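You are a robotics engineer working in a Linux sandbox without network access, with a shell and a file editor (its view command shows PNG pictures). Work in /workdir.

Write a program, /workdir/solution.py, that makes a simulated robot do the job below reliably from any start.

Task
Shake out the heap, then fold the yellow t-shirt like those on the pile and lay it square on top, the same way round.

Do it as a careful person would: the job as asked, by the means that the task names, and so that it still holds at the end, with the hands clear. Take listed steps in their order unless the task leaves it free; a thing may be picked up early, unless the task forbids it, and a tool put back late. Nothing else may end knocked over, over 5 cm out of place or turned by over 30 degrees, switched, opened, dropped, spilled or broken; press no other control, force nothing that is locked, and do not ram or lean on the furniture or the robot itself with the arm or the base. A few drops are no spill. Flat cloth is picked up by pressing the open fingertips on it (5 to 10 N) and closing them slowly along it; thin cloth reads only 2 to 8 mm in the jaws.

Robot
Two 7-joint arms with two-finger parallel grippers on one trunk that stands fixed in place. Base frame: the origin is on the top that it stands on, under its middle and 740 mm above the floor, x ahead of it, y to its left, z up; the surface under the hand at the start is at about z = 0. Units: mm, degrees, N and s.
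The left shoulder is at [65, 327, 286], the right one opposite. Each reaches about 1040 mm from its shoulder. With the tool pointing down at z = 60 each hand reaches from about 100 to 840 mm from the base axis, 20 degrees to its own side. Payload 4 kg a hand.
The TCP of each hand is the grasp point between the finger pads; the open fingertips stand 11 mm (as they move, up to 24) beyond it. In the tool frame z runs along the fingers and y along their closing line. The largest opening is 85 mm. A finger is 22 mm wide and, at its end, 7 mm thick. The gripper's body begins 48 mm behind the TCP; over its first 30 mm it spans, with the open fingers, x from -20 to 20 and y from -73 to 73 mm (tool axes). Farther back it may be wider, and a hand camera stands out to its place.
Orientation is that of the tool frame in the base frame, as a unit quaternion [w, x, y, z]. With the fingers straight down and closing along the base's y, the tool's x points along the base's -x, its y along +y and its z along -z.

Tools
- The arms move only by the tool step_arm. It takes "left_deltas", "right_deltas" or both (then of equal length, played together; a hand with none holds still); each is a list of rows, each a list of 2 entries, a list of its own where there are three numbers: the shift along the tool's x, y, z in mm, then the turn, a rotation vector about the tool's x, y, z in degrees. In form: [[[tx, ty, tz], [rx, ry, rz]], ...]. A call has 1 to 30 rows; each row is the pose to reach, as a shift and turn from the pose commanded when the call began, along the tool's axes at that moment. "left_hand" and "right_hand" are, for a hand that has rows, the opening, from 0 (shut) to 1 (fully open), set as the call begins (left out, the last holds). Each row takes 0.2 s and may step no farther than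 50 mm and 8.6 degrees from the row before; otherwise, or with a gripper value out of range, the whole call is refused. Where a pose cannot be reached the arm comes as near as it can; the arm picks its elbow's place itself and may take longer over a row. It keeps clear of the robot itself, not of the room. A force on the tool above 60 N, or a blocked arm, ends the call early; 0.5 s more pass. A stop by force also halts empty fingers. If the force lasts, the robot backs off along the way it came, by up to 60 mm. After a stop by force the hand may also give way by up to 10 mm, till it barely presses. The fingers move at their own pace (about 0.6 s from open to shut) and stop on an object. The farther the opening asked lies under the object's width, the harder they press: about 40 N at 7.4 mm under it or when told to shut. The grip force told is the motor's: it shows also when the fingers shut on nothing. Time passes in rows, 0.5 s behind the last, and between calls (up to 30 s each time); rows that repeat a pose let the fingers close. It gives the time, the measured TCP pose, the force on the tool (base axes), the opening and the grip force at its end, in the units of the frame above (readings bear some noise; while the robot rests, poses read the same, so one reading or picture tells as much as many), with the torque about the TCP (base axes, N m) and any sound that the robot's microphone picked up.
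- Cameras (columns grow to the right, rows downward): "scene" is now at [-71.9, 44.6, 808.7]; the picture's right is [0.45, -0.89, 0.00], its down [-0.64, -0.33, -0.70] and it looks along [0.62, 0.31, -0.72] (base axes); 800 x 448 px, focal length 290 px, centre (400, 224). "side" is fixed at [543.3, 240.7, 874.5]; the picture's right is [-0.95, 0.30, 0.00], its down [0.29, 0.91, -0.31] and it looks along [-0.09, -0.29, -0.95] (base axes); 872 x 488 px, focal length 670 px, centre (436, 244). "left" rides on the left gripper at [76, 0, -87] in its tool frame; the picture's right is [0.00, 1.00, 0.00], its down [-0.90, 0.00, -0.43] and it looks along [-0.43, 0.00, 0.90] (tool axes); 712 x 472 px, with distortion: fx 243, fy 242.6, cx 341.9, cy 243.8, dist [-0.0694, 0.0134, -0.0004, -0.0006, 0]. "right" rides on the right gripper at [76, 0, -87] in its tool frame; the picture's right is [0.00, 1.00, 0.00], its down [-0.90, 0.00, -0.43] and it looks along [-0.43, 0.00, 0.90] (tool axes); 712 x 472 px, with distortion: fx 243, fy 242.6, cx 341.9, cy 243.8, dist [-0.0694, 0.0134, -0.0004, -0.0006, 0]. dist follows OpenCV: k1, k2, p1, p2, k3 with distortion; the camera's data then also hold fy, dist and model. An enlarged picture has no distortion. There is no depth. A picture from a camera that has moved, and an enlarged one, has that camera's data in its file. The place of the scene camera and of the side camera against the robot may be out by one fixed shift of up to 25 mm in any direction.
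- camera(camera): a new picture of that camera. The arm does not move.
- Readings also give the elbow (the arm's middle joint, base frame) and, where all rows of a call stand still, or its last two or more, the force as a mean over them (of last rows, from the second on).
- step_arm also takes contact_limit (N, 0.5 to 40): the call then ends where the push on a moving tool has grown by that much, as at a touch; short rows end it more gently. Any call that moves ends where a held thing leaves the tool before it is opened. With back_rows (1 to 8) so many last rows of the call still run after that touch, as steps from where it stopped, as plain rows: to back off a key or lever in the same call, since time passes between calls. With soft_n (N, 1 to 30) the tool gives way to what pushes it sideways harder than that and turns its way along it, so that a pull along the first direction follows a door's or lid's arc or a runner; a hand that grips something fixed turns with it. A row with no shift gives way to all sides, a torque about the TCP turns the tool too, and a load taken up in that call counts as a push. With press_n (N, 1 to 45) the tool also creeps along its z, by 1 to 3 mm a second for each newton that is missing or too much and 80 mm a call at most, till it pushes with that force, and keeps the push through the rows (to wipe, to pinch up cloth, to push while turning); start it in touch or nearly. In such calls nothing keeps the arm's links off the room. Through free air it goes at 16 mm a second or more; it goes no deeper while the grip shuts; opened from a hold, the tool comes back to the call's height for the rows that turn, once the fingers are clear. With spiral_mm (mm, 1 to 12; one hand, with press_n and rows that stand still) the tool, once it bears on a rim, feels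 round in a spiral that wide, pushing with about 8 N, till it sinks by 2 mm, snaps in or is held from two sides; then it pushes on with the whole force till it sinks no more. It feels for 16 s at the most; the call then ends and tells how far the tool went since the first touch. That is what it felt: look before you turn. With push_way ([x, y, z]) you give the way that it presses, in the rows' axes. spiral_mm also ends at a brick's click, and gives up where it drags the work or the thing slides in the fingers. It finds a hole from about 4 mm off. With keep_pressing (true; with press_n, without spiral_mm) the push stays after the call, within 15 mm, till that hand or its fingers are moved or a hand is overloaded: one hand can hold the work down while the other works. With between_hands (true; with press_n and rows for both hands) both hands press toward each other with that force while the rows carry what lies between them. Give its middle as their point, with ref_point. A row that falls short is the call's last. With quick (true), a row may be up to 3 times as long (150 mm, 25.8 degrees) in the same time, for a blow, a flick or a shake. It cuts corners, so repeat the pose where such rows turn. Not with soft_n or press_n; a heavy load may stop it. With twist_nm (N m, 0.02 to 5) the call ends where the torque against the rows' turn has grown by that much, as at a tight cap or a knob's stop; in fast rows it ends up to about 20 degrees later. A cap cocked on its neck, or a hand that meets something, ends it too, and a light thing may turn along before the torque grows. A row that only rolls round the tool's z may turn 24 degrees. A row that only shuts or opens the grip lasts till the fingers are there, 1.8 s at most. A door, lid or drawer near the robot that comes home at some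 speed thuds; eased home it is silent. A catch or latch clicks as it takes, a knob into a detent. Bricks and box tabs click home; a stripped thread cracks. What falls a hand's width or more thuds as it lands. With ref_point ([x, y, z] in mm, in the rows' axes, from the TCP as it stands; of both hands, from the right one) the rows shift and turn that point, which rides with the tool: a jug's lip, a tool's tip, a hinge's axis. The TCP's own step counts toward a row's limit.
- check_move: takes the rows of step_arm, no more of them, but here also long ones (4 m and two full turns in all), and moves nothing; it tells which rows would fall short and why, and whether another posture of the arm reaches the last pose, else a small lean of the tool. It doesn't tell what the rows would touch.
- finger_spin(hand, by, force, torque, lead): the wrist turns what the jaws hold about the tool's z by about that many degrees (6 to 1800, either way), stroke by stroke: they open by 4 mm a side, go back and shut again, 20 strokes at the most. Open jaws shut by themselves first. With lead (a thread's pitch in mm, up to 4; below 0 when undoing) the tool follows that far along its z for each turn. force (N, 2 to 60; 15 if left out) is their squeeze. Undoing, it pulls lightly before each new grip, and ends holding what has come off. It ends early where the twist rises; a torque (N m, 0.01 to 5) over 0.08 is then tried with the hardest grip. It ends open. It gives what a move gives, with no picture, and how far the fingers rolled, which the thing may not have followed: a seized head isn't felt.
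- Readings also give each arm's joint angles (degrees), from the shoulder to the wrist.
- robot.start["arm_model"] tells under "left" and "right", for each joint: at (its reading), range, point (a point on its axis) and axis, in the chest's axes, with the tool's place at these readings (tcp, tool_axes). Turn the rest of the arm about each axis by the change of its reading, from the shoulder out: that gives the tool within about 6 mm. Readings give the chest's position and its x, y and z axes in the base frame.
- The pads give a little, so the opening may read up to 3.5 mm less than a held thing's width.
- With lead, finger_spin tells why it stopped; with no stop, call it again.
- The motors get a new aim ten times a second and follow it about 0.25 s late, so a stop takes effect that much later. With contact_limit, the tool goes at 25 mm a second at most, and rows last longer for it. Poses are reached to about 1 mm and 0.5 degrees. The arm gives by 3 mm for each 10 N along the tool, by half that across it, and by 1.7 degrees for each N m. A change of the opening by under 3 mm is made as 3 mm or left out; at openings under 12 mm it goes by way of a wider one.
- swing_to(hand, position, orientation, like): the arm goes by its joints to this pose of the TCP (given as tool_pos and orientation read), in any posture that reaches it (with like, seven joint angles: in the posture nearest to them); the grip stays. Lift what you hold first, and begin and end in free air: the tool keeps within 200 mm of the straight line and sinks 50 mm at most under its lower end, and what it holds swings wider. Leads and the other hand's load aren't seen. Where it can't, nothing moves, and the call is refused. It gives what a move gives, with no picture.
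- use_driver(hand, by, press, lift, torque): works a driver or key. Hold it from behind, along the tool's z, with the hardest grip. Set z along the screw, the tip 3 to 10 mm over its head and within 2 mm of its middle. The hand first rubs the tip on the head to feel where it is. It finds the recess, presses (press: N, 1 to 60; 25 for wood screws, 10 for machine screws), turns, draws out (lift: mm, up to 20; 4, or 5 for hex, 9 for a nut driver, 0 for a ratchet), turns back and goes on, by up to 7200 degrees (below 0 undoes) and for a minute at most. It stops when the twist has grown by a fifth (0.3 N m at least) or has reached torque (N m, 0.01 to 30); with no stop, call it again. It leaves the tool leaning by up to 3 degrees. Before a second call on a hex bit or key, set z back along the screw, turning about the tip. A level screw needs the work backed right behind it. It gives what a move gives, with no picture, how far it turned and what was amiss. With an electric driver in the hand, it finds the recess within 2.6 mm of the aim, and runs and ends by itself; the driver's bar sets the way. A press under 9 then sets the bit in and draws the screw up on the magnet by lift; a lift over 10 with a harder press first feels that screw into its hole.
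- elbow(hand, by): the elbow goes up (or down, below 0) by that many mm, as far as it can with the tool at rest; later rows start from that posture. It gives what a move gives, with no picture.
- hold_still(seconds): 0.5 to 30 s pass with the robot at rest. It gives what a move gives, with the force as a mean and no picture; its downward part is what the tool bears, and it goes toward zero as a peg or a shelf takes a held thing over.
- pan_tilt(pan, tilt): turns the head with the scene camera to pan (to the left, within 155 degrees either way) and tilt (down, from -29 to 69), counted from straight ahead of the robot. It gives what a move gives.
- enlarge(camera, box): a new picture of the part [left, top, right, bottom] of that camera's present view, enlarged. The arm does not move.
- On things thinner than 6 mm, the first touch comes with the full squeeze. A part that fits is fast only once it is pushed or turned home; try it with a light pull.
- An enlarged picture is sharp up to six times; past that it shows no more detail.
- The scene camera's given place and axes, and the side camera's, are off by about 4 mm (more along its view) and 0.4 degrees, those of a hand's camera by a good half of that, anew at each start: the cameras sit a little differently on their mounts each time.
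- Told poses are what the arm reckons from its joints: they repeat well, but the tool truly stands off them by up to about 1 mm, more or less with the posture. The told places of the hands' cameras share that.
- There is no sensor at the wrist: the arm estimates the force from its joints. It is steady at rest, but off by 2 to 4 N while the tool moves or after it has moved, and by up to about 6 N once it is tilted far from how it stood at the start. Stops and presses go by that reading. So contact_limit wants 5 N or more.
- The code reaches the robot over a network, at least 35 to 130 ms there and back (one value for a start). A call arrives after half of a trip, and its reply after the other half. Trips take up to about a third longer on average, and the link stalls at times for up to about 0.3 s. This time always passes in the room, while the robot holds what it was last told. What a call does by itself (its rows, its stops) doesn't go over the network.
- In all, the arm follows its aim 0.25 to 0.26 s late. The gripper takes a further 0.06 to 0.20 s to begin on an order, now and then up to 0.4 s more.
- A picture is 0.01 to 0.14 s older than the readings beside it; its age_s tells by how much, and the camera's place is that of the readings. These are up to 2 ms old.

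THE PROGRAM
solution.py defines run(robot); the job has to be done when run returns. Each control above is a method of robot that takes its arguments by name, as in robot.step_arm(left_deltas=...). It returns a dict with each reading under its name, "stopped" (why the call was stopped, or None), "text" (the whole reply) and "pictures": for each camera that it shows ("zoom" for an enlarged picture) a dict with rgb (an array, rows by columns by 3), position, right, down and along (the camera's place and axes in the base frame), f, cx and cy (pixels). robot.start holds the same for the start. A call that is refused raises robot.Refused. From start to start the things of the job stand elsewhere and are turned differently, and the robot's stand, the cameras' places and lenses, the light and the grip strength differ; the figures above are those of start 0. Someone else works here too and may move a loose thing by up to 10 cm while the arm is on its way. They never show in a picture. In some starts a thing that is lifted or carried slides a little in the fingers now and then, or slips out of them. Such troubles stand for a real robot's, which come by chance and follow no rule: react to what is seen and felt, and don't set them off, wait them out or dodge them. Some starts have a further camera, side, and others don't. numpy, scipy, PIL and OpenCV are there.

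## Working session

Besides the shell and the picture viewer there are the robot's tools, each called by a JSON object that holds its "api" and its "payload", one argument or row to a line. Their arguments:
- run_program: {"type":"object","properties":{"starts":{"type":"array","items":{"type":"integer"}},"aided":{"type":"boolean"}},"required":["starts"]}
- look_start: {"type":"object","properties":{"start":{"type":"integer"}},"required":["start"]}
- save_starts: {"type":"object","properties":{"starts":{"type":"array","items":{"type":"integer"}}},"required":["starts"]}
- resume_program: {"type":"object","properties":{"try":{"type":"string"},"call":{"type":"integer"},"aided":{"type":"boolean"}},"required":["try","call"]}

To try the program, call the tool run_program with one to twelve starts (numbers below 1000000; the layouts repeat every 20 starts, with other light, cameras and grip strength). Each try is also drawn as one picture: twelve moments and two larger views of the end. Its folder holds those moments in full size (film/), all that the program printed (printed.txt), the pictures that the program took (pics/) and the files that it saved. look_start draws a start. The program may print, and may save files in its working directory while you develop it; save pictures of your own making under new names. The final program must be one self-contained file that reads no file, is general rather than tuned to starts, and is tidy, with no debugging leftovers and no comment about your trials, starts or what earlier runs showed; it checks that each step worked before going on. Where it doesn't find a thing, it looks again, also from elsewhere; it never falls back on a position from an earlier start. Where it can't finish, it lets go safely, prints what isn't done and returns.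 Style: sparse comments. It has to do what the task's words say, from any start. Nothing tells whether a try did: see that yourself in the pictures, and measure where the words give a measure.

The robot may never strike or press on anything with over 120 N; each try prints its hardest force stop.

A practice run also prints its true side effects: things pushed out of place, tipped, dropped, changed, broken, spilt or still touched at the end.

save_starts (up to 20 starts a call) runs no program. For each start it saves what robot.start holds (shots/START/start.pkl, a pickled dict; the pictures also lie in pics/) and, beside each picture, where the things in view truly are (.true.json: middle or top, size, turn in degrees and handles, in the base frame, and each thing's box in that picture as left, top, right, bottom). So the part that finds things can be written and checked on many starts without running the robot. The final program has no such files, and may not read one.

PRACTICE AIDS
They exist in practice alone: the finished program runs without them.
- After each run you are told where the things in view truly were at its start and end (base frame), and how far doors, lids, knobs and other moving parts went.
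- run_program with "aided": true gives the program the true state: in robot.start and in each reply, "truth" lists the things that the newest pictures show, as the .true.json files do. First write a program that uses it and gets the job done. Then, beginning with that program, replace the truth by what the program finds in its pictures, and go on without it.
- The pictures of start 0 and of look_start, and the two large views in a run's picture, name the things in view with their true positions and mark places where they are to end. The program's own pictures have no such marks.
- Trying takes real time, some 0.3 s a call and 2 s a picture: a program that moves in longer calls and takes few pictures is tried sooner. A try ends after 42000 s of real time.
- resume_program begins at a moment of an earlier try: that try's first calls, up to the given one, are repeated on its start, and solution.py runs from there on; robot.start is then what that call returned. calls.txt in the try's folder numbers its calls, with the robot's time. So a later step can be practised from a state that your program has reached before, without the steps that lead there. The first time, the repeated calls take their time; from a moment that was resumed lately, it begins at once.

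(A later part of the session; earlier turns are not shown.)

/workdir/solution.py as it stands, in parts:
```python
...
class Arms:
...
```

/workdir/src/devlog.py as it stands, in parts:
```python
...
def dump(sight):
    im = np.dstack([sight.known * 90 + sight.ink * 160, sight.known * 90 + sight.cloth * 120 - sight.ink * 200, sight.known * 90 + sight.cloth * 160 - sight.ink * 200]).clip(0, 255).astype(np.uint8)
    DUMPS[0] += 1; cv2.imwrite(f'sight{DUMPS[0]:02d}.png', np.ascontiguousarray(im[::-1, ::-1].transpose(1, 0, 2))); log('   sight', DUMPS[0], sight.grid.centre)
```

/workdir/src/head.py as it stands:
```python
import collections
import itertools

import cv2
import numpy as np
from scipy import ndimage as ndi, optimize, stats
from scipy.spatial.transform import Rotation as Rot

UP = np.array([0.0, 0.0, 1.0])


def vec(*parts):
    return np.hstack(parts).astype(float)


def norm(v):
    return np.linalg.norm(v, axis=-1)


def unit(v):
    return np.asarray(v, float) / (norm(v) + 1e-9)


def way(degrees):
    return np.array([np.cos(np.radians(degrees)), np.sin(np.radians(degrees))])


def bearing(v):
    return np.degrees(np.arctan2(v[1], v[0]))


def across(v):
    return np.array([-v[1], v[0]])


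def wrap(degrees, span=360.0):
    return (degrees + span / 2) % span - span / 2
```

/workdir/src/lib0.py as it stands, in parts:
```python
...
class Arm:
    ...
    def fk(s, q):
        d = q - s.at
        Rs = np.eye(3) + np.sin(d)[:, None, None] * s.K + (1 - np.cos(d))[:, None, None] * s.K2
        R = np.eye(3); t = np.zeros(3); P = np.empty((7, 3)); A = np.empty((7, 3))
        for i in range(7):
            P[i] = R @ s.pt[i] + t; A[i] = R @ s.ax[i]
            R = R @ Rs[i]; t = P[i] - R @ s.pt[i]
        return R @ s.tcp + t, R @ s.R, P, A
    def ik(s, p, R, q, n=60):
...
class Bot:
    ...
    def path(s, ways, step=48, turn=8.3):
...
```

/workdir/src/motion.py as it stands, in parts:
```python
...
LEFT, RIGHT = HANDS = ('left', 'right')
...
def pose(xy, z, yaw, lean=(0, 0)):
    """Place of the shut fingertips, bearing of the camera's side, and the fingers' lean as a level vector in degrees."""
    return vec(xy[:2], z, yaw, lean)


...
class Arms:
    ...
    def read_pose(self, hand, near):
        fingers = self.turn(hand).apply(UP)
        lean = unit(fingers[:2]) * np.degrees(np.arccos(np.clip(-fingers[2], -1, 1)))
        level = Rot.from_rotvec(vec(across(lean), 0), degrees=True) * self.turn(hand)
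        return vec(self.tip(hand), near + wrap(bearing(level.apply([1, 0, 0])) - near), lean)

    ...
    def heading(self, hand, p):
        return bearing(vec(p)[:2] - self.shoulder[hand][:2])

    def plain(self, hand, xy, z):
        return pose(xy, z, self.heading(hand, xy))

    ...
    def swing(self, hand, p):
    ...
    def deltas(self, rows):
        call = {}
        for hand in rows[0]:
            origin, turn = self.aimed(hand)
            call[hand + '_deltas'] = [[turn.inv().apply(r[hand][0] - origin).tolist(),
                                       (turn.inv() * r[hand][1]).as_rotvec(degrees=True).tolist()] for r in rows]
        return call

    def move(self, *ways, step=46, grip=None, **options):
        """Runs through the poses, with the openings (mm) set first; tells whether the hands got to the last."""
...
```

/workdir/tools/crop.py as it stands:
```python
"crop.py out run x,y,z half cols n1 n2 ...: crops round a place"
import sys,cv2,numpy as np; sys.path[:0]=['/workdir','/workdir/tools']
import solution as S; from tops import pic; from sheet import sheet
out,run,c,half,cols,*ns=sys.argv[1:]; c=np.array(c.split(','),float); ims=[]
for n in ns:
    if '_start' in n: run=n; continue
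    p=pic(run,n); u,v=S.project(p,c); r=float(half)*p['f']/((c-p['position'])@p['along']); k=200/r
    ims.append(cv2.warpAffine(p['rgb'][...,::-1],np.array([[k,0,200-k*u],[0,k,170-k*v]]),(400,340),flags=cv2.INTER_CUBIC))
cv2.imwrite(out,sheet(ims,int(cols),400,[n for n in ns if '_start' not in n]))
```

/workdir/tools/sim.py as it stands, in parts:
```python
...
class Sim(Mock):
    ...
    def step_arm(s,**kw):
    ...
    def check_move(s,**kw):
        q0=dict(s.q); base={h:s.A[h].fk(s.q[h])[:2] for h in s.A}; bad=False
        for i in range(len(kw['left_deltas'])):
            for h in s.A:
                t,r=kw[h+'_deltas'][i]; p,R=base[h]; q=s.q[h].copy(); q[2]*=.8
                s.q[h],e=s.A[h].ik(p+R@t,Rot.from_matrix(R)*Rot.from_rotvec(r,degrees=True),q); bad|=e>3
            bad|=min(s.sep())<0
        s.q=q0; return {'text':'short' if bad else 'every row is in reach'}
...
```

```bash
cd /workdir && cat tools/mock.py | cut -c1-260; python - <<'E'
import pickle,glob
s=pickle.load(open(sorted(glob.glob('/workdir/shots/*/start.pkl'))[0],'rb'))
m=s['arm_model']['left']; print(m['range'], m['at'])
import sys; sys.path[:0]=['/workdir','/workdir/tools']
import solution as S
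class R: start=s
print(S.Arms(R).links, S.Arms(R).shoulder)
for f in sorted(glob.glob('/workdir/shots/*/start.pkl'))[:6]:
    s=pickle.load(open(f,'rb')); print(s['left_joint angles'], s['right_joint angles'])
E
rm -f v/a.png;  python tools/crop.py v/a.png 014_start120 330,370,80 330 4 148 151 154 162 163 175 176 2>&1 | tail -1
```

```text
"Kinematic stand-in for the robot: checks row limits and reach."
import sys,pickle,numpy as np; sys.path.insert(0,'/workdir/src')
from lib0 import Arm,Rot
class Refused(Exception): pass
class Mock:
    Refused=Refused
    def __init__(s,i):
        s.start=pickle.load(open(f'/workdir/shots/{i}/start.pkl','rb'))
        import json
        T={}
        for c in ('scene','left','right'):
            for t in json.load(open(f'/workdir/shots/{i}/pics/000_{c}.true.json'))['things']: T[tuple(t['centre'])]=t
        s.start['truth']=list(T.values())
        s.A={h:Arm(s.start['arm_model'][h],np.array(s.start['chest position'])) for h in('left','right')}
        s.q={h:np.radians(s.start[h+'_joint angles']) for h in s.A}; s.w={h:85. for h in s.A}; s.t=0; s.bad=[]; s.minsep=1e9
    def read(s,text=''):
        L={'time':round(s.t,1),'stopped':None,'text':'time'+text,'pictures':{}}
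        for h,a in s.A.items():
            p,R,P,_=a.fk(s.q[h])
            L[h+'_tool_pos']=np.round(p,1).tolist(); L[h+'_orientation']=np.round(np.roll(Rot.from_matrix(R).as_quat(),1),3).tolist()
            L[h+'_ft_force']=[0,0,0]; L[h+'_grip_width']=s.w[h]; L[h+'_grip_force']=0; L[h+'_joint angles']=np.degrees(s.q[h]).round(1).tolist(); L[h+'_elbow']=P[3].tolist()
        return L
    def swing_to(s,hand,position,orientation,like=None):
        q,e=s.A[hand].ik(np.array(position),Rot.from_quat(np.roll(orientation,-1)),np.radians(like),200)
        if e>2: raise Refused('swing')
        if np.abs(np.degrees(q)-like).max()>8: print('like differs',np.degrees(q),like)
        s.q[hand]=q; s.t+=3; return s.read()
    def sep(s):
        pts={}
        for h,a in s.A.items():
            p,R,P,_=a.fk(s.q[h]); c=[]
            for A,B,r in((P[1],P[3],48),(P[3],P[5],45),(P[5],p-R[:,2]*110,45),(p-R[:,2]*110,p-R[:,2]*48,40),(p-R[:,2]*48,p,12)):
                c+=[np.r_[A+(B-A)*k,r] for k in np.linspace(0,1,8)]
            c+=[np.r_[p+R@[76,0,-87],25],np.r_[p+R@[55,0,-160],30]]+[np.r_[p+R@[0,k*(25+s.w[h]*.35),-50],20] for k in(-1,1)]
            pts[h]=np.array(c)
        a,b=pts['left'],pts['right']
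        d=(np.linalg.norm(a[:,None,:3]-b[None,:,:3],axis=2)-a[:,None,3]-b[None,:,3]).min()
        mast=np.array([[0,0,50],[40,0,100],[0,0,150]]+[[-z*.08,0,z] for z in range(200,850,50)])
        m=min((np.linalg.norm(c[:,None,:3]-mast[None],axis=2)-c[:,None,3]-45).min() for c in(a,b))
        return d,m
    def step_arm(s,**kw):
        hs=[h for h in s.A if h+'_deltas' in kw]; n=len(kw[hs[0]+'_deltas']); assert 1<=n<=30
        k=3 if kw.get('quick') else 1; txt=''
        assert not(kw.get('quick') and ('press_n' in kw or 'soft_n' in kw))
        base={h:s.A[h].fk(s.q[h])[:2] for h in hs}; prev={h:(np.zeros(3),Rot.identity()) for h in hs}
        for h in s.A:
            if h+'_hand' in kw: assert h in hs and 0<=kw[h+'_hand']<=1; s.w[h]=max(4.,85*kw[h+'_hand'])
        for i in range(n):
            dt=.2
            for h in hs:
                assert len(kw[h+'_deltas'])==n
                t,r=kw[h+'_deltas'][i]; t=np.array(t); r=Rot.from_rotvec(r,degrees=True)
                if np.linalg.norm(t-prev[h][0])>50*k or np.degrees((prev[h][1].inv()*r).magnitude())>8.6*k: raise Refused(f'row {i} {np.linalg.norm(t-prev[h][0])} {np.degrees((prev[h][1].inv()*r).magnitude())}')
                prev[h]=(t,r); p,R=base[h]
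                q0=s.q[h].copy(); q=q0.copy(); q[2]*=.8
                q,e=s.A[h].ik(p+R@t,Rot.from_matrix(R)*r,q)
                dt=max(dt,np.degrees(np.abs(q-q0)).max()/60); s.q[h]=q
                if e>3: txt+=f'\n{h} short row {i} by {e:.0f} q {np.degrees(q).round()}'
            s.t+=dt
            d,m=s.sep()
            if d<10 or m<10: txt+=f'\nrow {i} close: arms {d:.0f} mast {m:.0f}'
            if txt: break
        if txt: s.bad.append(txt)
        s.t+=.5; return s.read(txt)
    def pan_tilt(s,**kw): s.t+=1.5; return s.read()
    def hold_still(s,seconds): s.t+=seconds; return s.read()
    def camera(s,camera): return {'pictures':{camera:s.start['pictures'][camera]},'text':''}
    def enlarge(s,camera,box): return {'pictures':{'zoom':s.start['pictures'][camera]},'text':''}
[[-175.0, 175.0], [-126.0, 126.0], [-175.0, 175.0], [2.0, 145.0], [-175.0, 175.0], [-117.0, 117.0], [-175.0, 175.0]] [122.46, -43.04, 72.24, 91.64, 41.44, 100.83, 133.16]
{'left': array([421., 314., 334.]), 'right': array([421., 314., 334.])} {'left': array([ 60., 330., 286.]), 'right': array([  60., -330.,  286.])}
[122.5, -43.0, 72.2, 91.6, 41.4, 100.8, 133.2] [12.1, 23.5, -27.5, 84.4, 11.0, 74.9, 139.6]
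[27.4, 17.2, 63.2, 96.0, -15.8, 76.6, -141.4] [46.6, 18.9, 1.8, 73.8, -0.5, 87.3, 135.2]
[27.1, 14.5, 62.3, 89.2, -12.9, 84.0, -144.2] [43.1, 16.5, -0.3, 76.9, 0.1, 86.6, 136.7]
[11.1, 6.5, 39.2, 96.8, -4.2, 78.2, -151.2] [49.2, 24.0, 0.1, 74.9, 0.0, 81.0, 131.0]
[27.8, 31.4, 66.1, 83.8, -28.7, 83.3, -141.7] [26.1, 13.0, -16.5, 88.3, 3.7, 79.2, 137.1]
[3.2, 15.5, 35.5, 84.8, -9.0, 82.5, -147.6] [46.7, 22.1, 0.1, 83.4, -0.1, 74.5, 133.5]
```

View /workdir/v/a.png

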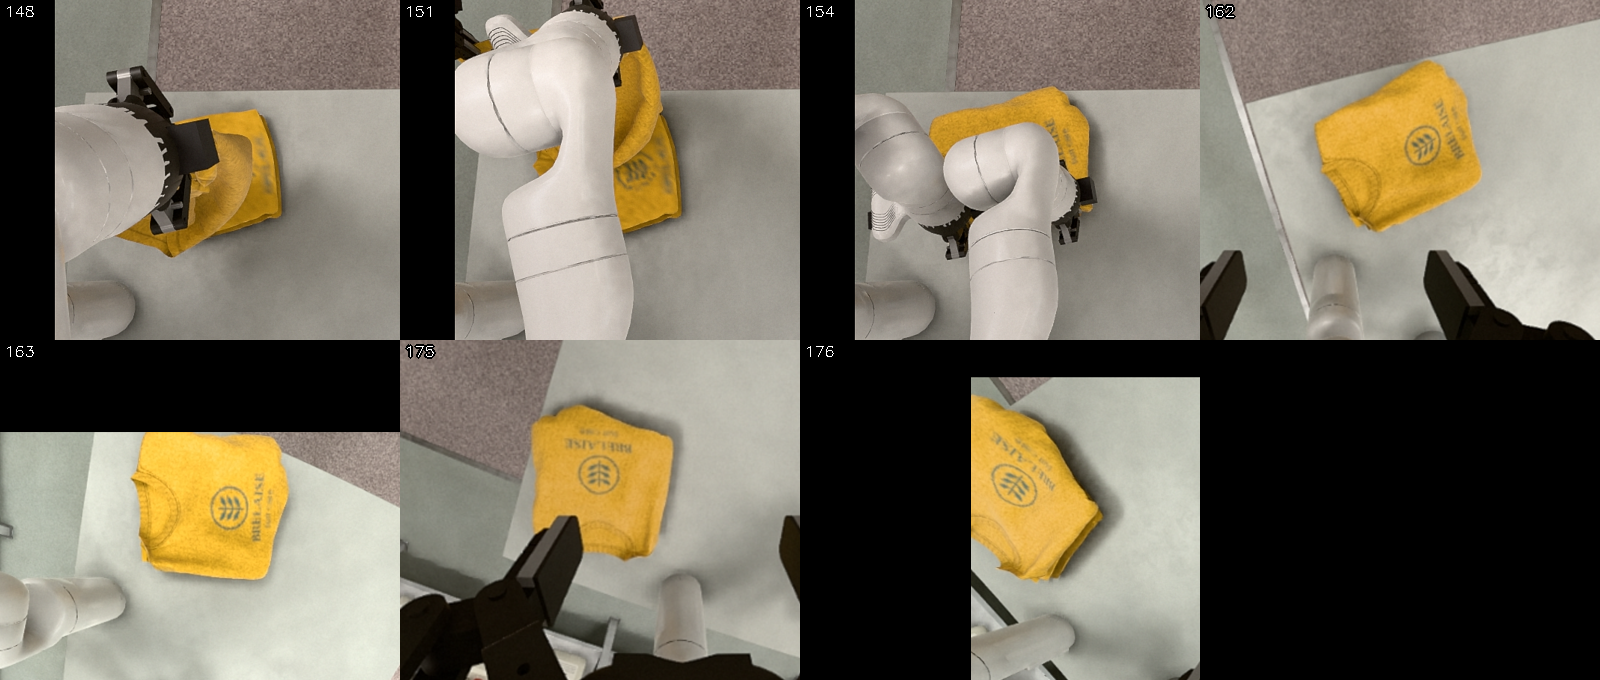

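```bash
cd /workdir && sed -n '/class Arm/,$p' src/lib0.py | cut -c1-220; ls runs/014_start120; head -c 600 runs/014_start120/printed.txt
```

```text
class Arm:
    def __init__(s, m, chest):
        s.at = np.radians(m['at']); s.lim = np.radians(m['range'])
        s.pt = np.array(m['point']) + chest; s.ax = np.array([unit(a) for a in m['axis']])
        s.tcp = np.array(m['tcp']) + chest; s.R = Rot.from_matrix(np.array(m['tool_axes']).T).as_matrix()
        s.K = np.array([np.cross(np.eye(3), a) for a in s.ax]); s.K2 = s.K @ s.K
    def fk(s, q):
        d = q - s.at
        Rs = np.eye(3) + np.sin(d)[:, None, None] * s.K + (1 - np.cos(d))[:, None, None] * s.K2
        R = np.eye(3); t = np.zeros(3); P = np.empty((7, 3)); A = np.empty((7, 3))
        for i in range(7):
            P[i] = R @ s.pt[i] + t; A[i] = R @ s.ax[i]
            R = R @ Rs[i]; t = P[i] - R @ s.pt[i]
        return R @ s.tcp + t, R @ s.R, P, A
    def ik(s, p, R, q, n=60):
        R = R.as_matrix(); q = q.copy(); lo, hi = s.lim[:, 0] + .04, s.lim[:, 1] - .04
        for _ in range(n):
            t, M, P, A = s.fk(q)
            e = np.r_[p - t, 300 * cv2.Rodrigues(R @ M.T)[0].ravel()]
            err = np.linalg.norm(e)
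            if err < 1: break
            J = np.vstack([np.cross(A, t - P).T, 300 * A.T])
            e *= min(1, 120 / err)
            dq = J.T @ np.linalg.solve(J @ J.T + 200 * np.eye(6), e)
            stuck = ((q + dq < lo) | (q + dq > hi))
            if stuck.any():
                J[:, stuck] = 0; dq = J.T @ np.linalg.solve(J @ J.T + 200 * np.eye(6), e)
            q = np.clip(q + dq, lo, hi)
        return q, err

class Bot:
    def __init__(s, robot):
        s.r = robot; s.last = robot.start; s.t0 = time.time()
    def pose(s, h):
        q = s.last[h + '_orientation']
        return np.array(s.last[h + '_tool_pos'], float), Rot.from_quat([q[1], q[2], q[3], q[0]])
    def log(s, tag):
        L = s.last
        ex = [l for l in L['text'].split('\n') if not l.startswith(('left_', 'right_', 'chest', 'head', 'time', 'left joints', 'right joints'))]
        print(f"[{time.time()-s.t0:.0f}s] t={L['time']} {tag}", *[f"{h[0]} {V(*L[h+'_tool_pos'])} F{V(*L[h+'_ft_force'])} w{L[h+'_grip_width']} q{V(*L[h+'_joint angles'])}" for h in ('left', 'right')], L['stopped'] or ''
    def rows(s, paths, grip={}, tag='', **kw):
        a = {}
        for h, path in paths.items():
            p0, R0 = s.pose(h); Ri = R0.inv()
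            a[h + '_deltas'] = [[Ri.apply(p - p0).tolist(), (Ri * R).as_rotvec(degrees=True).tolist()] for p, R in path]
            if h in grip: a[h + '_hand'] = grip[h]
        s.last = s.r.step_arm(**a, **kw); s.log(tag)
        return s.last
    def path(s, ways, step=48, turn=8.3):
        cur = {h: s.pose(h) for h in ways[0]}; out = {h: [] for h in cur}
        for w in ways:
            w = {h: (np.array(p, float), cur[h][1] if R is None else R) for h, (p, R) in w.items()}
            n = max(max(1, int(np.ceil(np.linalg.norm(p - cur[h][0]) / step)), int(np.ceil(np.degrees((cur[h][1].inv() * R).magnitude()) / turn))) for h, (p, R) in w.items())
            for h, (p, R) in w.items():
                p0, R0 = cur[h]; rv = (R0.inv() * R).as_rotvec()
                out[h] += [(p0 + (p - p0) * k / n, R0 * Rot.from_rotvec(rv * k / n)) for k in range(1, n + 1)]
                cur[h] = (p, R)
        return out
    def go(s, *ways, step=48, turn=8.3, grip={}, tag='go', **kw):
        if kw.get('quick'): step, turn = (step * 3 if step == 48 else step), turn * 3
        P = s.path(ways, step, turn); n = len(next(iter(P.values())))
        for i in range(0, n, 30): s.rows({h: v[i:i + 30] for h, v in P.items()}, grip, tag, **kw)
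        return s.last
    def grip(s, **g):
        return s.rows({h: [s.pose(h)] for h in g}, g, 'grip')
    def head(s, pan, tilt):
        s.last = s.r.pan_tilt(pan=pan, tilt=tilt)
    def cam(s, c, box=None):
        r = s.r.enlarge(camera=c, box=box) if box else s.r.camera(camera=c)
        T = [t for t in r.get('truth', []) if 'own_corners' in t]
        if T: s.T = T[0]; print(f'[{time.time()-s.t0:.0f}s] truth', {k: T[0][k] for k in ('own_corners', 'neck', 'lies_open', 'top_z')})
        return r['pictures']['zoom' if box else c]
calls.txt
film
film.png
log.txt
pics
printed.txt
sight01.png
sight02.png
sight03.png
sight04.png
sight05.png
sight06.png
sight07.png
sight08.png
sight09.png
sight10.png
sight11.png
sight12.png
sight13.png
solution.py
Not done: the shirt is not folded and stacked
```

```bash
cd /workdir && cat > src/xq.py <<'E'
def run(robot):
    import pickle
    rng = np.random.default_rng(int(abs(robot.start['left_tool_pos'][0]) * 10))
    rec = []
    class Rec:
        start = robot.start; Refused = robot.Refused
        def __getattr__(s, name):
            def call(**kw):
                try: L = getattr(robot, name)(**kw)
                except robot.Refused as e: rec.append((name, kw, {'refused': str(e)})); raise
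                rec.append((name, kw, {k: v for k, v in L.items() if k not in ('pictures', 'truth')})); return L
            return call
    arms = Arms(Rec())
    rest = lambda h: arms.plain(h, arms.shoulder[h][:2] + way(20 if h == LEFT else -20) * 400, 330)
    for h in HANDS: arms.swing(h, rest(h))
    def target(h):
        s = 1 if h == LEFT else -1
        while True:
            hd = rng.uniform(-50, 25) * s; xy = arms.shoulder[h][:2] + way(hd) * rng.uniform(220, 650)
            if xy[1] * s > 130 and xy[0] > 190: return pose(xy, rng.uniform(150, 450), hd + rng.uniform(-140, 140))
    for k in range(26):
        goal = {h: target(h) for h in HANDS}
        if k % 4 == 3:
            rows, g = arms.rows([goal], 100, 16)
            for r in rows: arms.now = arms.robot.step_arm(**arms.deltas([r]), quick=True)
            for h in HANDS: arms.pose[h] = arms.read_pose(h, g[h][3])
        else: arms.move(goal, step=(100, 70, 46)[k % 4])
        for h in HANDS:
            q = arms.now[h + '_joint angles']
            if abs(q[2]) > 25 and k % 3 == 0 or abs(q[2]) > 70:
                try: arms.now = arms.robot.elbow(hand=h, by=150)
                except robot.Refused: pass
            if abs(arms.now[h + '_joint angles'][2]) > 70:
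                try: arms.swing(h, rest(h))
                except robot.Refused: pass
    for h in HANDS: arms.swing(h, rest(h))
    for k in range(120):
        c = vec(rng.uniform(180, 550), rng.uniform(-350, 500)); line = way(90 + rng.uniform(-70, 70)); z = rng.uniform(100, 450); span = rng.uniform(90, 220)
        goal = {h: pose(c + s * line * span / 2, z, 0, rng.normal(0, 8, 2)) for h, s in zip(HANDS, (1, -1))}
        for h in HANDS: goal[h][3] = arms.heading(h, goal[h]) + rng.uniform(-150, 150)
        rows, _ = arms.rows([goal], 100, 16)
        arms.robot.check_move(**arms.deltas(rows[:30]))
    pickle.dump(({k: v for k, v in robot.start.items() if k not in ('pictures', 'truth')}, rec), open('rec.pkl', 'wb'))
E
cat exp.sh; cat src/head.py src/devlog.py src/vision.py src/motion.py src/xq.py > solution.py
```

```text
#!/bin/sh
cd /workdir; ./build.sh; cat src/expbase.py src/$1.py >> solution.py
```

{"api": "run_program", "payload": {
  "starts": [140,141,142],
  "aided": true
}}

```text
start 140: the program ran to its end; ended at 243 s after 234 calls; force stops 0; side effects: none; picture: runs/015_start140/film.png
truly, at the start (base frame, mm): yellow t-shirt middle [623.0, 85.0, 35.0], its own corners (two of the hem, then the upper outer ends) [[676.0, 146.0, 2.0], [643.0, 75.0, 1.0], [535.0, 133.0, 1.0], [717.0, 88.0, 3.0]], the middle of its top edge [525.0, 44.0, 2.0], 18% lying open; folded yellow t-shirt middle [329.0, 371.0, 31.0], turned 59.0 degrees; folded yellow t-shirt middle [322.0, 368.0, 10.0], turned 57.0 degrees
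truly, at the end (base frame, mm): yellow t-shirt middle [623.0, 85.0, 35.0], its own corners (two of the hem, then the upper outer ends) [[676.0, 146.0, 2.0], [643.0, 75.0, 1.0], [535.0, 133.0, 1.0], [717.0, 88.0, 3.0]], the middle of its top edge [525.0, 44.0, 2.0], 18% lying open; folded yellow t-shirt middle [329.0, 371.0, 31.0], turned 59.0 degrees; folded yellow t-shirt middle [322.0, 368.0, 10.0], turned 57.0 degrees

start 141: the program ran to its end; ended at 191 s after 200 calls; force stops 0; side effects: none; picture: runs/015_start141/film.png
truly, at the start (base frame, mm): yellow t-shirt middle [666.0, 207.0, 35.0], its own corners (two of the hem, then the upper outer ends) [[702.0, 279.0, 2.0], [688.0, 202.0, 1.0], [568.0, 231.0, 1.0], [757.0, 233.0, 3.0]], the middle of its top edge [581.0, 143.0, 2.0], 17% lying open; folded yellow t-shirt middle [354.0, 420.0, 31.0], turned 50.0 degrees; folded yellow t-shirt middle [348.0, 419.0, 10.0], turned 48.0 degrees
truly, at the end (base frame, mm): yellow t-shirt middle [666.0, 207.0, 35.0], its own corners (two of the hem, then the upper outer ends) [[702.0, 279.0, 2.0], [688.0, 202.0, 1.0], [568.0, 231.0, 1.0], [757.0, 233.0, 3.0]], the middle of its top edge [581.0, 143.0, 2.0], 17% lying open; folded yellow t-shirt middle [354.0, 420.0, 31.0], turned 50.0 degrees; folded yellow t-shirt middle [348.0, 419.0, 10.0], turned 48.0 degrees

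start 142: the program ran to its end; ended at 191 s after 204 calls; force stops 0; side effects: none; picture: runs/015_start142/film.png
truly, at the start (base frame, mm): yellow t-shirt middle [638.0, 301.0, 35.0], its own corners (two of the hem, then the upper outer ends) [[707.0, 343.0, 2.0], [654.0, 285.0, 1.0], [568.0, 373.0, 1.0], [729.0, 275.0, 3.0]], the middle of its top edge [532.0, 291.0, 2.0], 17% lying open; folded yellow t-shirt middle [350.0, 575.0, 31.0], turned 35.0 degrees; folded yellow t-shirt middle [354.0, 580.0, 10.0], turned 33.0 degrees
truly, at the end (base frame, mm): yellow t-shirt middle [638.0, 301.0, 35.0], its own corners (two of the hem, then the upper outer ends) [[707.0, 343.0, 2.0], [654.0, 285.0, 1.0], [568.0, 373.0, 1.0], [729.0, 275.0, 3.0]], the middle of its top edge [532.0, 291.0, 2.0], 17% lying open; folded yellow t-shirt middle [350.0, 575.0, 31.0], turned 35.0 degrees; folded yellow t-shirt middle [354.0, 580.0, 10.0], turned 33.0 degrees
```

```bash
cd /workdir && cat > tools/emu.py <<'E'
import sys,pickle,numpy as np,cv2; sys.path[:0]=['/workdir/src']
from lib0 import Arm,Rot
np.set_printoptions(precision=0,suppress=True,linewidth=200)
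def load(run):
    start,rec=pickle.load(open(f'/workdir/runs/{run}/rec.pkl','rb'))
    A={h:Arm(start['arm_model'][h],np.array(start['chest position'])) for h in('left','right')}
    return start,rec,A
def moves(run):
    start,rec,A=load(run); last=start
    for name,kw,L in rec:
        if 'time' not in L or name=='check_move': continue
        if name=='step_arm':
            for h in A:
                if h+'_deltas' in kw: yield A[h],h,np.radians(last[h+'_joint angles']),kw[h+'_deltas'],np.radians(L[h+'_joint angles']),L,L['time']-last['time']
        last=L
E
python - <<'E'
import sys; sys.path[:0]=['/workdir/tools']
from emu import *
start,rec,A=load('015_start141'); last=start
for name,kw,L in rec:
    if name in('elbow','swing_to'):
        h=kw['hand']; print(name,h,np.array(last[h+'_joint angles']),np.array(last[h+'_elbow']),'->',*( [np.array(L[h+'_joint angles']),np.array(L[h+'_elbow']),round(L['time']-last['time'],1),[l for l in L['text'].split('\n') if 'elbow ' in l and not l.startswith(('left_','right_'))]] if 'time' in L else [L]))
    if 'time' in L: last=L
n=0
for a,h,q0,rows,q1,L,dt in moves('015_start141'):
    if len(rows)>1:
        p,R=a.fk(q0)[:2]; q=q0.copy(); prev=(np.zeros(3),np.zeros(3))
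        for t,r in rows:
            for k in (.25,.5,.75,1):
                q,e=a.ik(p+R@(prev[0]+k*(t-prev[0])),Rot.from_matrix(R)*Rot.from_rotvec(prev[1]+k*(r-prev[1]),degrees=True),q)
            prev=(np.array(t),np.array(r))
        n+=1
        if n<24: print(h[0],len(rows),round(dt,1),np.degrees(q0),'real',np.degrees(q1),'minnorm',np.degrees(q))
E
```

```text
swing_to left [   6.   16.   36.   91.  -10.   75. -149.] [183. 323. 688.] -> [-19.  12.   2.  84.  -0.  84.   0.] [141. 364. 697.] 8.3 []
swing_to right [ 39.  17.  -6.  84.   2.  79. 135.] [ 161. -255.  687.] -> [-20.  12.   1.  84.  -0.  84.   1.] [ 142. -365.  697.] 7.5 []
elbow right [-25.  51. -43.  27.  35. 103.  94.] [ 349. -474.  556.] -> [-20.  47. -14.  28.  11. 100. 100.] [ 348. -438.  573.] 1.9 []
elbow left [ 10.  -4. -25. 122.  -2.  61.  33.] [ 29. 342. 705.] -> [ 10.  -4. -25. 122.  -2.  61.  33.] [ 29. 342. 705.] 0.9 []
elbow left [-22.  15. -44. 113.  12.  57.  41.] [154. 376. 693.] -> [ -3.  11. -19. 114.   4.  56.  50.] [140. 339. 699.] 1.7 []
elbow right [-60.  11. -84. 121.  13.  59.  -0.] [  87. -400.  700.] -> [-56.   6. -76. 121.   7.  58.   7.] [  73. -368.  705.] 1.2 []
swing_to right [-56.   6. -76. 121.   7.  58.   7.] [  73. -368.  705.] -> [-20.  12.   0.  84.  -0.  84.   0.] [ 141. -365.  697.] 4.1 []
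elbow left [-58. -16. -79. 106. -16.  78. -61.] [-13. 234. 689.] -> [-51.  -4. -86. 106.  -4.  74. -77.] [ 30. 310. 705.] 1.5 []
swing_to left [-51.  -4. -86. 106.  -4.  74. -77.] [ 30. 310. 705.] -> [-20.  12.   0.  84.  -0.  84.   0.] [141. 366. 697.] 4.7 []
elbow left [ 84.  35. 127.  96. -28. 105. -82.] [101.  89. 628.] -> [ 122.   12.  130.   96.   -9.   92. -114.] [ 25. 245. 697.] 2.3 []
swing_to left [ 122.   12.  130.   96.   -9.   92. -114.] [ 25. 245. 697.] -> [-17.  12.   3.  84.  -1.  84.   1.] [142. 361. 697.] 7.0 []
elbow right [ -53.   56. -113.   92.   53.  108.   39.] [ 257. -612.  529.] -> [-57.  24. -72.  92.  23.  81.  73.] [ 142. -473.  673.] 2.2 []
swing_to right [-57.  24. -72.  92.  23.  81.  73.] [ 142. -473.  673.] -> [-21.  12.  -0.  84.   0.  84.   0.] [ 140. -366.  697.] 4.7 []
elbow left [   4.   33.   45.   94.  -26.   64. -111.] [294. 323. 636.] -> [  -9.   29.   24.   93.  -14.   60. -122.] [264. 369. 652.] 1.6 []
elbow right [  8.   7. -36. 118.   6.  56.  52.] [ 111. -329.  704.] -> [  8.   7. -36. 118.   6.  56.  52.] [ 111. -329.  704.] 0.9 []
elbow left [ 39.  45.  95.  94. -45.  90. -54.] [304. 148. 577.] -> [ 10.  19.  30.  94. -10.  70. -90.] [200. 311. 682.] 3.0 []
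swing_to left [ 31.  15.  27. 116.  -9.  50.  97.] [161. 276. 691.] -> [-20.  12.   1.  84.  -0.  84.   0.] [141. 365. 697.] 5.7 []
swing_to right [ 3. -4.  1. 99.  0. 85. 63.] [  33. -337.  706.] -> [-18.  12.   4.  84.  -1.  84.   1.] [ 142. -362.  697.] 3.9 []
l 6 2.6 [-19.  12.   2.  84.  -0.  84.   0.] real [ 5. 43. -7. 63.  4. 74. -8.] minnorm [ 5. 43. -7. 63.  5. 74. -9.]
r 6 2.6 [-20.  12.   1.  84.  -0.  84.   1.] real [ -6. -11. -12.  99.  -2.  92.  68.] minnorm [ -7. -11. -12.  99.  -2.  92.  69.]
l 10 3.6 [ 5. 43. -7. 63.  4. 74. -8.] real [  12.   -3.   21.  126.    2.   57. -125.] minnorm [  11.   -3.   20.  126.    1.   57. -124.]
r 10 3.6 [ -6. -11. -12.  99.  -2.  92.  68.] real [ 38.  17.  28.  88.  -8.  77. -82.] minnorm [  6.  17. -15.  87.   4.  77. -94.]
l 14 4.1 [  12.   -3.   21.  126.    2.   57. -125.] real [ 16.  34.   7.  32.  -5. 104. -68.] minnorm [ 16.  34.   7.  31.  -5. 105. -67.]
r 14 4.1 [ 38.  17.  28.  88.  -8.  77. -82.] real [29. 18.  6. 74. -2. 88. 13.] minnorm [30. 19.  7. 74. -2. 87. 13.]
l 10 3.6 [  8. -11.  15. 104.   3.  86. -89.] real [ -0.  31. -25.  89.  14.  64.  32.] minnorm [13. 29. -4. 89.  2. 62. 41.]
r 10 3.6 [-20.  47. -14.  28.  11. 100. 100.] real [  9.  11. -18.  65.   4. 104.  27.] minnorm [  9.  11. -18.  65.   4. 104.  27.]
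l 13 3.3 [ -0.  31. -25.  89.  14.  64.  32.] real [ 13.  30.  -7.  73.   4.  77. -31.] minnorm [ 12.  30.  -8.  73.   4.  77. -31.]
r 13 3.3 [  9.  11. -18.  65.   4. 104.  27.] real [  -7.   25.   29.   58.  -12.   99. -121.] minnorm [ -58.   56. -115.   75.   63.  115.  170.]
l 10 2.7 [ 13.  30.  -7.  73.   4.  77. -31.] real [ 10.  -4. -25. 122.  -2.  61.  33.] minnorm [ 10.  -4. -26. 122.  -2.  62.  33.]
r 10 2.7 [  -7.   25.   29.   58.  -12.   99. -121.] real [ -4.  27.  19.  74.  -8.  80. -90.] minnorm [ -4.  27.  19.  74.  -9.  81. -90.]
l 10 3.7 [-24.  21. -44.  89.  15.  76.  84.] real [-44. -10. -23.  98.  -4.  91.  13.] minnorm [-45. -10. -24.  98.  -4.  91.  13.]
r 10 3.7 [   8.   32.   22.   56.  -12.   94. -122.] real [-32.  41. -55.  88.  36.  69.  -6.] minnorm [-10.  31. -13.  89.   8.  61.  17.]
l 5 1.7 [-44. -10. -23.  98.  -4.  91.  13.] real [-22.  15. -44. 113.  12.  57.  41.] minnorm [-21.  14. -42. 113.  12.  56.  42.]
r 5 1.7 [-32.  41. -55.  88.  36.  69.  -6.] real [-61.  11. -85. 121.  13.  58.   0.] minnorm [-60.  12. -85. 121.  14.  59.  -1.]
l 20 4.7 [ -3.  11. -19. 114.   4.  56.  50.] real [ 12.  35.  11.  34.  -7. 106. -91.] minnorm [ 12.  35.  11.  34.  -7. 105. -91.]
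r 20 4.7 [-20.  12.   0.  84.  -0.  84.   0.] real [  -6.   18.   22.   85.   -7.   78. -126.] minnorm [  -6.   18.   21.   85.   -6.   78. -126.]
l 12 4.4 [  10.   29.   17.   89.   -9.   64. -103.] real [ 24.  -8.  10.  87.   1. 101.  66.] minnorm [-128.  -54.  -24.  110.  -30.  114. -172.]
r 12 4.4 [ -2.  43.   5.  57.  -3.  79. -79.] real [-12. -10.  -5.  97.  -1.  93.   6.] minnorm [-11. -10.  -5.  97.  -1.  93.   5.]
l 8 3.9 [ 24.  -8.  10.  87.   1. 101.  66.] real [-58. -16. -79. 106. -16.  78. -61.] minnorm [ 25.  -1. -16. 107.  -0.  74. -84.]
r 8 3.9 [-12. -10.  -5.  97.  -1.  93.   6.] real [-11.  26. -13.  87.   6.  67.  88.] minnorm [-11.  26. -13.  87.   6.  67.  88.]
l 9 2.4 [-20.  12.   0.  84.  -0.  84.   0.] real [ 10.  50.  12.  29.  -9. 100. -91.] minnorm [  8.  49.   9.  29.  -7. 100. -92.]
```

```bash
cd /workdir && cat >> tools/emu.py <<'E'
def play(a,q0,rows,sub=2,trace=None):
    p,R=a.fk(q0)[:2]; q=q0.copy(); t0,r0=np.zeros(3),Rot.identity()
    for t,r in rows:
        t=np.array(t); r=Rot.from_rotvec(r,degrees=True)
        for k in np.arange(1,sub+1)/sub:
            q,e=a.ik(p+R@(t0+k*(t-t0)),Rot.from_matrix(R)*r0*Rot.from_rotvec(k*(r0.inv()*r).as_rotvec()),q)
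        t0,r0=t,r
        if trace is not None: trace.append(np.degrees(q))
    return q
E
python - <<'E'
import sys; sys.path[:0]=['/workdir/tools']
from emu import *
tot=[0,0]; bad=[0,0]
for run in ('015_start140','015_start141','015_start142'):
  for a,h,q0,rows,q1,L,dt in moves(run):
    tr=[]; q=play(a,q0,rows,trace=tr); d=np.degrees(np.abs(q-q1)).max(); k=len(rows)>1; tot[k]+=1
    if d>(7 if k else 3):
        bad[k]+=1; tr=np.array([np.degrees(q0)]+tr)
        if bad[k]<24: print(h[0],len(rows),round(dt,1),np.degrees(q0),'real',np.degrees(q1),'mn',np.degrees(q),'step',np.abs(np.diff(tr,axis=0)).max(0),'q2',tr[:,1].min().round(), 'N' if 'reach' in L['text'] else '')
print(tot,bad)
E
```

```text
r 1 0.8 [ -7.  10.  -9. 103.   2.  67.  15.] real [-11.  14. -17. 102.   5.  65.  25.] mn [ -7.  14. -11. 102.   3.  65.  27.] step [ 0.  4.  2.  2.  1.  2. 12.] q2 10.0 
l 10 3.6 [ -5.  -0.  -6. 133.  -0.  48. -38.] real [-25.  52. -47.  46.  35.  93. 117.] mn [-19.  48. -25.  46.  18.  89. 124.] step [ 3.  7.  3. 14.  4.  7. 18.] q2 -0.0 
r 9 2.6 [  8.   7. -22.  87.   2.  86. -23.] real [  33.    8.   32.  127.   -6.   46. -127.] mn [   2.    8.   -3.  126.    1.   46. -135.] step [ 1.  2.  3.  5.  1.  5. 13.] q2 4.0 
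r 1 1.0 [ -4.  35.  24.  64. -13.  84. -99.] real [ -8.  30.  11.  70.  -6.  81. -90.] mn [ -3.  30.  21.  70. -10.  82. -86.] step [ 0.  4.  3.  5.  3.  2. 13.] q2 30.0 
r 1 0.9 [ -8.  30.  11.  70.  -6.  81. -90.] real [-14.  26.  -1.  73.   0.  80. -80.] mn [ -9.  26.   8.  74.  -3.  80. -77.] step [ 0.  3.  3.  4.  2.  1. 13.] q2 26.0 
r 1 0.8 [-14.  26.  -1.  73.   0.  80. -80.] real [-21.  24. -14.  77.   6.  80. -70.] mn [-15.  23.  -5.  77.   2.  79. -67.] step [ 1.  3.  4.  4.  1.  1. 13.] q2 23.0 
r 1 1.7 [-21.  24. -14.  77.   6.  80. -70.] real [-28.  22. -26.  80.  10.  80. -60.] mn [-23.  21. -17.  80.   6.  79. -57.] step [ 2.  3.  4.  3.  1.  0. 13.] q2 21.0 
r 1 0.8 [-28.  22. -26.  80.  10.  80. -60.] real [-36.  21. -39.  84.  13.  80. -50.] mn [-30.  20. -30.  83.  10.  80. -47.] step [ 2.  3.  4.  3.  0.  0. 14.] q2 20.0 
r 1 0.9 [-36.  21. -39.  84.  13.  80. -50.] real [-44.  21. -53.  86.  17.  81. -40.] mn [-39.  19. -43.  86.  13.  80. -37.] step [ 2.  2.  4.  2.  0.  1. 13.] q2 19.0 
l 12 3.7 [-32.  -8. -40. 108.  -5.  79. 139.] real [ 16.  10.  17.  68.  -3. 102. -33.] mn [-25.  13. -38.  67.   8. 102. -44.] step [ 3.  2.  2.  4.  2.  2. 16.] q2 -8.0 
l 1 1.6 [ 18.  18.  20.  90.  -6.  73. -46.] real [  7.  21.   9.  84.  -3.  75. -31.] mn [ 12.  21.  18.  84.  -6.  76. -28.] step [ 6.  3.  2.  6.  0.  3. 19.] q2 18.0 
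l 1 1.1 [  7.  21.   9.  84.  -3.  75. -31.] real [ -4.  24.  -2.  77.   1.  79. -16.] mn [  1.  24.   7.  77.  -3.  79. -13.] step [ 5.  3.  2.  7.  0.  4. 18.] q2 21.0 
l 1 0.8 [ -4.  24.  -2.  77.   1.  79. -16.] real [-13.  29. -14.  69.   7.  83.  -2.] mn [-8. 28. -5. 69.  2. 83.  1.] step [ 4.  4.  3.  8.  1.  4. 17.] q2 24.0 
l 1 1.0 [-13.  29. -14.  69.   7.  83.  -2.] real [-20.  34. -25.  60.  14.  89.  12.] mn [-16.  33. -16.  60.   9.  88.  15.] step [ 3.  4.  3.  9.  2.  5. 17.] q2 29.0 
l 1 0.8 [-20.  34. -25.  60.  14.  89.  12.] real [-24.  41. -36.  50.  22.  95.  26.] mn [-21.  39. -27.  49.  17.  94.  29.] step [ 1.  5.  2. 10.  3.  6. 17.] q2 34.0 
r 10 3.6 [-39.  23. -45. 104.  19.  60.  63.] real [ 48.  19.  65.  75. -17.  96. -59.] mn [-11.  14. -21.  74.   5.  93. -81.] step [ 3.  2.  3.  4.  3.  4. 15.] q2 14.0 
r 1 0.8 [32.  8. 22. 87. -3. 86. 18.] real [41.  5. 30. 93. -2. 83.  7.] mn [34.  5. 22. 93. -2. 83.  7.] step [ 2.  3.  0.  6.  1.  3. 12.] q2 5.0 
l 14 4.2 [-14.   6. -19. 112.   2.  62.  67.] real [  10.   22.   27.   52.  -10.  106. -130.] mn [   1.   21.   11.   52.   -4.  105. -134.] step [ 1.  2.  3.  6.  1.  4. 14.] q2 6.0 
l 19 4.7 [  10.   22.   27.   52.  -10.  106. -130.] real [ -49.   47. -123.  115.   38.   94.   72.] mn [ 15.  -7.  -1. 116.  -0.  71. 137.] step [ 2.  2.  3.  5.  2.  3. 14.] q2 -7.0 
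l 1 1.0 [  9.  39. -22.  35.  15. 106. 131.] real [ 13.  37. -10.  38.   6. 105. 119.] mn [ 10.  38. -20.  37.  13. 106. 117.] step [ 0.  1.  2.  2.  2.  0. 15.] q2 38.0 
l 1 1.0 [ 13.  37. -10.  38.   6. 105. 119.] real [ 17.  34.   1.  43.  -1. 102. 108.] mn [ 13.  35.  -8.  43.   5. 102. 105.] step [ 1.  2.  2.  5.  2.  3. 14.] q2 35.0 
l 1 1.0 [ 17.  34.   1.  43.  -1. 102. 108.] real [ 23.  32.  13.  48.  -7. 100.  96.] mn [ 18.  32.   4.  48.  -2. 100.  93.] step [ 2.  2.  3.  5.  1.  3. 15.] q2 32.0 
l 1 0.8 [ 23.  32.  13.  48.  -7. 100.  96.] real [ 28.  31.  25.  53. -13.  98.  85.] mn [25. 31. 16. 53. -8. 98. 82.] step [ 2.  2.  3.  4.  1.  2. 14.] q2 31.0 
l 1 1.0 [ 28.  31.  25.  53. -13.  98.  85.] real [ 36.  31.  38.  57. -18.  98.  74.] mn [ 31.  30.  28.  57. -14.  96.  70.] step [ 3.  1.  3.  4.  1.  2. 14.] q2 30.0 
l 1 0.9 [ 39.  30.  44.  61. -20.  96.  61.] real [ 46.  31.  54.  65. -24.  95.  49.] mn [ 43.  29.  47.  65. -21.  94.  47.] step [ 3.  1.  4.  4.  1.  2. 14.] q2 29.0 
l 1 1.0 [-18.  27.  -5.  55.   2.  98. 122.] real [-11.  25.   8.  58.  -3.  98. 111.] mn [-17.  25.  -2.  58.   1.  97. 108.] step [ 2.  3.  3.  3.  1.  1. 14.] q2 25.0 
l 1 1.5 [-11.  25.   8.  58.  -3.  98. 111.] real [-4. 22. 19. 62. -7. 97. 99.] mn [-9. 22. 11. 62. -4. 97. 97.] step [ 2.  2.  3.  3.  1.  1. 14.] q2 22.0 
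l 1 0.9 [-4. 22. 19. 62. -7. 97. 99.] real [  5.  21.  32.  66. -11.  96.  87.] mn [-1. 20. 22. 65. -8. 96. 84.] step [ 3.  2.  3.  3.  0.  1. 15.] q2 20.0 
l 1 0.8 [  5.  21.  32.  66. -11.  96.  87.] real [ 13.  20.  44.  68. -14.  97.  75.] mn [  7.  19.  35.  68. -11.  96.  72.] step [ 3.  2.  3.  2.  0.  0. 15.] q2 19.0 
l 6 2.6 [-19.  12.   2.  84.  -0.  84.   0.] real [  50.   15.   58.   78.  -13.   93. -104.] mn [  10.   11.    3.   76.   -1.   92. -118.] step [ 5.  1.  0.  3.  0.  2. 20.] q2 10.0 
r 10 3.6 [ -6. -11. -12.  99.  -2.  92.  68.] real [ 38.  17.  28.  88.  -8.  77. -82.] mn [  5.  17. -16.  87.   5.  77. -95.] step [ 3.  3.  3.  2.  1.  2. 17.] q2 -11.0 
l 10 3.6 [  8. -11.  15. 104.   3.  86. -89.] real [ -0.  31. -25.  89.  14.  64.  32.] mn [14. 29. -3. 89.  2. 62. 41.] step [ 3.  4.  4.  4.  2.  4. 14.] q2 -11.0 
r 10 3.7 [   8.   32.   22.   56.  -12.   94. -122.] real [-32.  41. -55.  88.  36.  69.  -6.] mn [-10.  31. -13.  89.   8.  61.  17.] step [ 2.  1.  4.  4.  2.  4. 14.] q2 29.0 
l 12 4.4 [  10.   29.   17.   89.   -9.   64. -103.] real [ 24.  -8.  10.  87.   1. 101.  66.] mn [  5.  -7.  -5.  86.  -1. 101.  68.] step [ 2.  4.  4.  2.  3.  4. 15.] q2 -7.0 
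l 8 3.9 [ 24.  -8.  10.  87.   1. 101.  66.] real [-58. -16. -79. 106. -16.  78. -61.] mn [ 24.  -1. -16. 107.  -0.  74. -84.] step [ 1.  2.  4.  3.  0.  3. 19.] q2 -8.0 
r 12 4.3 [ -3.  19. -16.  78.   5.  83.  80.] real [-15.  -5. -13. 123.  -1.  61. -85.] mn [ -1.  -5.   0. 124.   0.  61. -86.] step [ 1.  2.  3.  5.  1.  2. 14.] q2 -5.0 
l 10 2.7 [-17.  12.   3.  84.  -1.  84.   1.] real [-16.  24. -39. 105.  17.  58. 109.] mn [ -9.  21. -30. 105.  12.  57. 114.] step [ 1.  3.  4.  4.  3.  3. 12.] q2 11.0 
l 19 4.6 [-16.  24. -39. 105.  17.  58. 109.] real [   4.   33.   45.   94.  -26.   64. -111.] mn [  -2.   31.   36.   93.  -20.   62. -116.] step [ 1.  2.  4.  2.  3.  1. 12.] q2 20.0 
l 13 3.6 [ 10.  19.  30.  94. -10.  70. -90.] real [ 45.  -8.  21.  87.   3. 100.  70.] mn [ 24.  -7.   5.  86.   1. 100.  74.] step [ 3.  3.  3.  2.  3.  3. 13.] q2 -7.0 
l 7 2.3 [-21.  12.  -2.  84.   0.  84.  -0.] real [-14.  46.  26.  30. -20. 102. -94.] mn [-16.  46.  17.  30. -13. 101. -96.] step [ 2.  7.  3. 13.  3.  6. 14.] q2 12.0 
l 11 3.1 [   6.   -2.   28.  106.    1.   76. -112.] real [ -4.  30. -27.  58.  14.  95.  19.] mn [10. 27.  1. 59. -0. 93. 28.] step [ 2.  4.  3.  6.  1.  3. 13.] q2 -2.0 
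r 12 3.2 [ 35.  11.  53. 124. -12.  50. -62.] real [-19.  49. -49.  59.  35.  85.  73.] mn [ 3. 41.  5. 61. -3. 78. 96.] step [ 3.  3.  4.  7.  2.  4. 14.] q2 11.0 
r 9 3.2 [-21.  12.  -1.  84.   0.  84.   0.] real [ 22.   6. -12.  88.   1.  86. -99.] mn [  14.    6.  -21.   88.    2.   86. -100.] step [ 4.  3.  3.  3.  1.  1. 12.] q2 3.0 
r 11 4.0 [ 22.   6. -12.  88.   1.  86. -99.] real [-44.  36. -92.  90.  36.  91.  44.] mn [ -4.  10. -16.  91.   3.  80.  80.] step [ 3.  1.  1.  1.  0.  1. 16.] q2 6.0 
r 9 3.2 [ 23.  30.  11.  55.  -6.  95. -76.] real [-27.  44. -48.  55.  31.  92.  71.] mn [-16.  38. -17.  55.  10.  88.  83.] step [ 4.  2.  3.  2.  2.  2. 18.] q2 30.0 
r 9 3.1 [-27.  44. -48.  55.  31.  92.  71.] real [ 25.  47.  57.  61. -37.  89. -28.] mn [ -7.  41. -19.  59.  12.  81. -58.] step [ 2.  1.  3.  1.  2.  1. 15.] q2 41.0 
[300, 122] [75, 27]
```

```bash
cd /workdir && python - <<'E'
import sys,collections,re; sys.path[:0]=['/workdir/tools']
from emu import *
D=[]
for run in ('015_start140','015_start141','015_start142'):
  for a,h,q0,rows,q1,L,dt in moves(run):
    tr=[]; q=play(a,q0,rows,trace=tr); tr=np.array([np.degrees(q0)]+tr); D.append((np.abs(np.diff(tr,axis=0)).max(),np.degrees(np.abs(q-q1)).max(),len(rows)))
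D=np.array(D)
for lo,hi in((0,8),(8,10),(10,11),(11,12),(12,13),(13,15),(15,30)):
    m=(D[:,0]>=lo)&(D[:,0]<hi); print(lo,hi,m.sum(),np.percentile(D[m,1],[50,90,100]).round(1).tolist())
start,rec,A=load('015_start141'); T=[L['text'] for n,k,L in rec if n=='check_move']
print(collections.Counter(re.sub(r'[\d.]+','N',t)[:150] for t in T).most_common(14)); print(T[0],T[1],T[2],sep='\n')
E
```

```text
0 8 121 [0.4, 1.1, 6.9]
8 10 66 [0.3, 1.0, 2.4]
10 11 31 [0.5, 1.4, 3.1]
11 12 38 [0.5, 3.8, 9.3]
12 13 39 [2.0, 9.3, 34.8]
13 15 58 [8.6, 19.2, 121.5]
15 30 68 [8.7, 51.2, 109.3]
[('every row is in reach', 88), ('left hand would fall short: row N (row N: the arm would meet the other arm; short by N mm and N degrees; another posture of the arm reaches the last p', 9), ('left hand would fall short: row N, N (row N: joint N, N at its end (N is at the shoulder); short by N mm and N degrees; another posture of the arm rea', 4), ('left hand would fall short: row N, N, N (row N: joint N, N at its end (N is at the shoulder); short by N mm and N degrees; another posture of the arm ', 4), ('right hand would fall short: row N (row N: joint N at its end (N is at the shoulder); short by N mm and N degrees; another posture of the arm reaches ', 4), ('left hand would fall short: row N, N (row N: the arm would meet the other arm; short by N mm and N degrees; another posture of the arm reaches the las', 1), ('right hand would fall short: row N, N, N (row N: joint N at its end (N is at the shoulder); short by N mm and N degrees; another posture of the arm re', 1), ('right hand would fall short: row N, N (row N: joint N, N at its end (N is at the shoulder); short by N mm and N degrees; another posture of the arm re', 1), ('right hand would fall short: row N, N (row N: joint N at its end (N is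 at the shoulder); short by N mm and N degrees; another posture of the arm reach', 1), ('right hand would fall short: row N (row N: the arm would meet the other arm; short by N mm and N degrees; another posture of the arm reaches the last ', 1), ('right hand would fall short: row N, N, N (row N: joint N, N at its end (N is at the shoulder); short by N mm and N degrees; another posture of the arm', 1), ('left hand would fall short: row N (row N: joint N at its end (N is at the shoulder); short by N mm and N degrees; another posture of the arm reaches t', 1), ("right hand would fall short: row N, N, N (row N: the arm would meet the robot's body; short by N mm and N degrees; another posture of the arm reaches ", 1), ('left hand would fall short: row N (row N: joint N, N at its end (N is at the shoulder); short by N mm and N degrees; another posture of the arm reache', 1)]
every row is in reach
every row is in reach
every row is in reach
```

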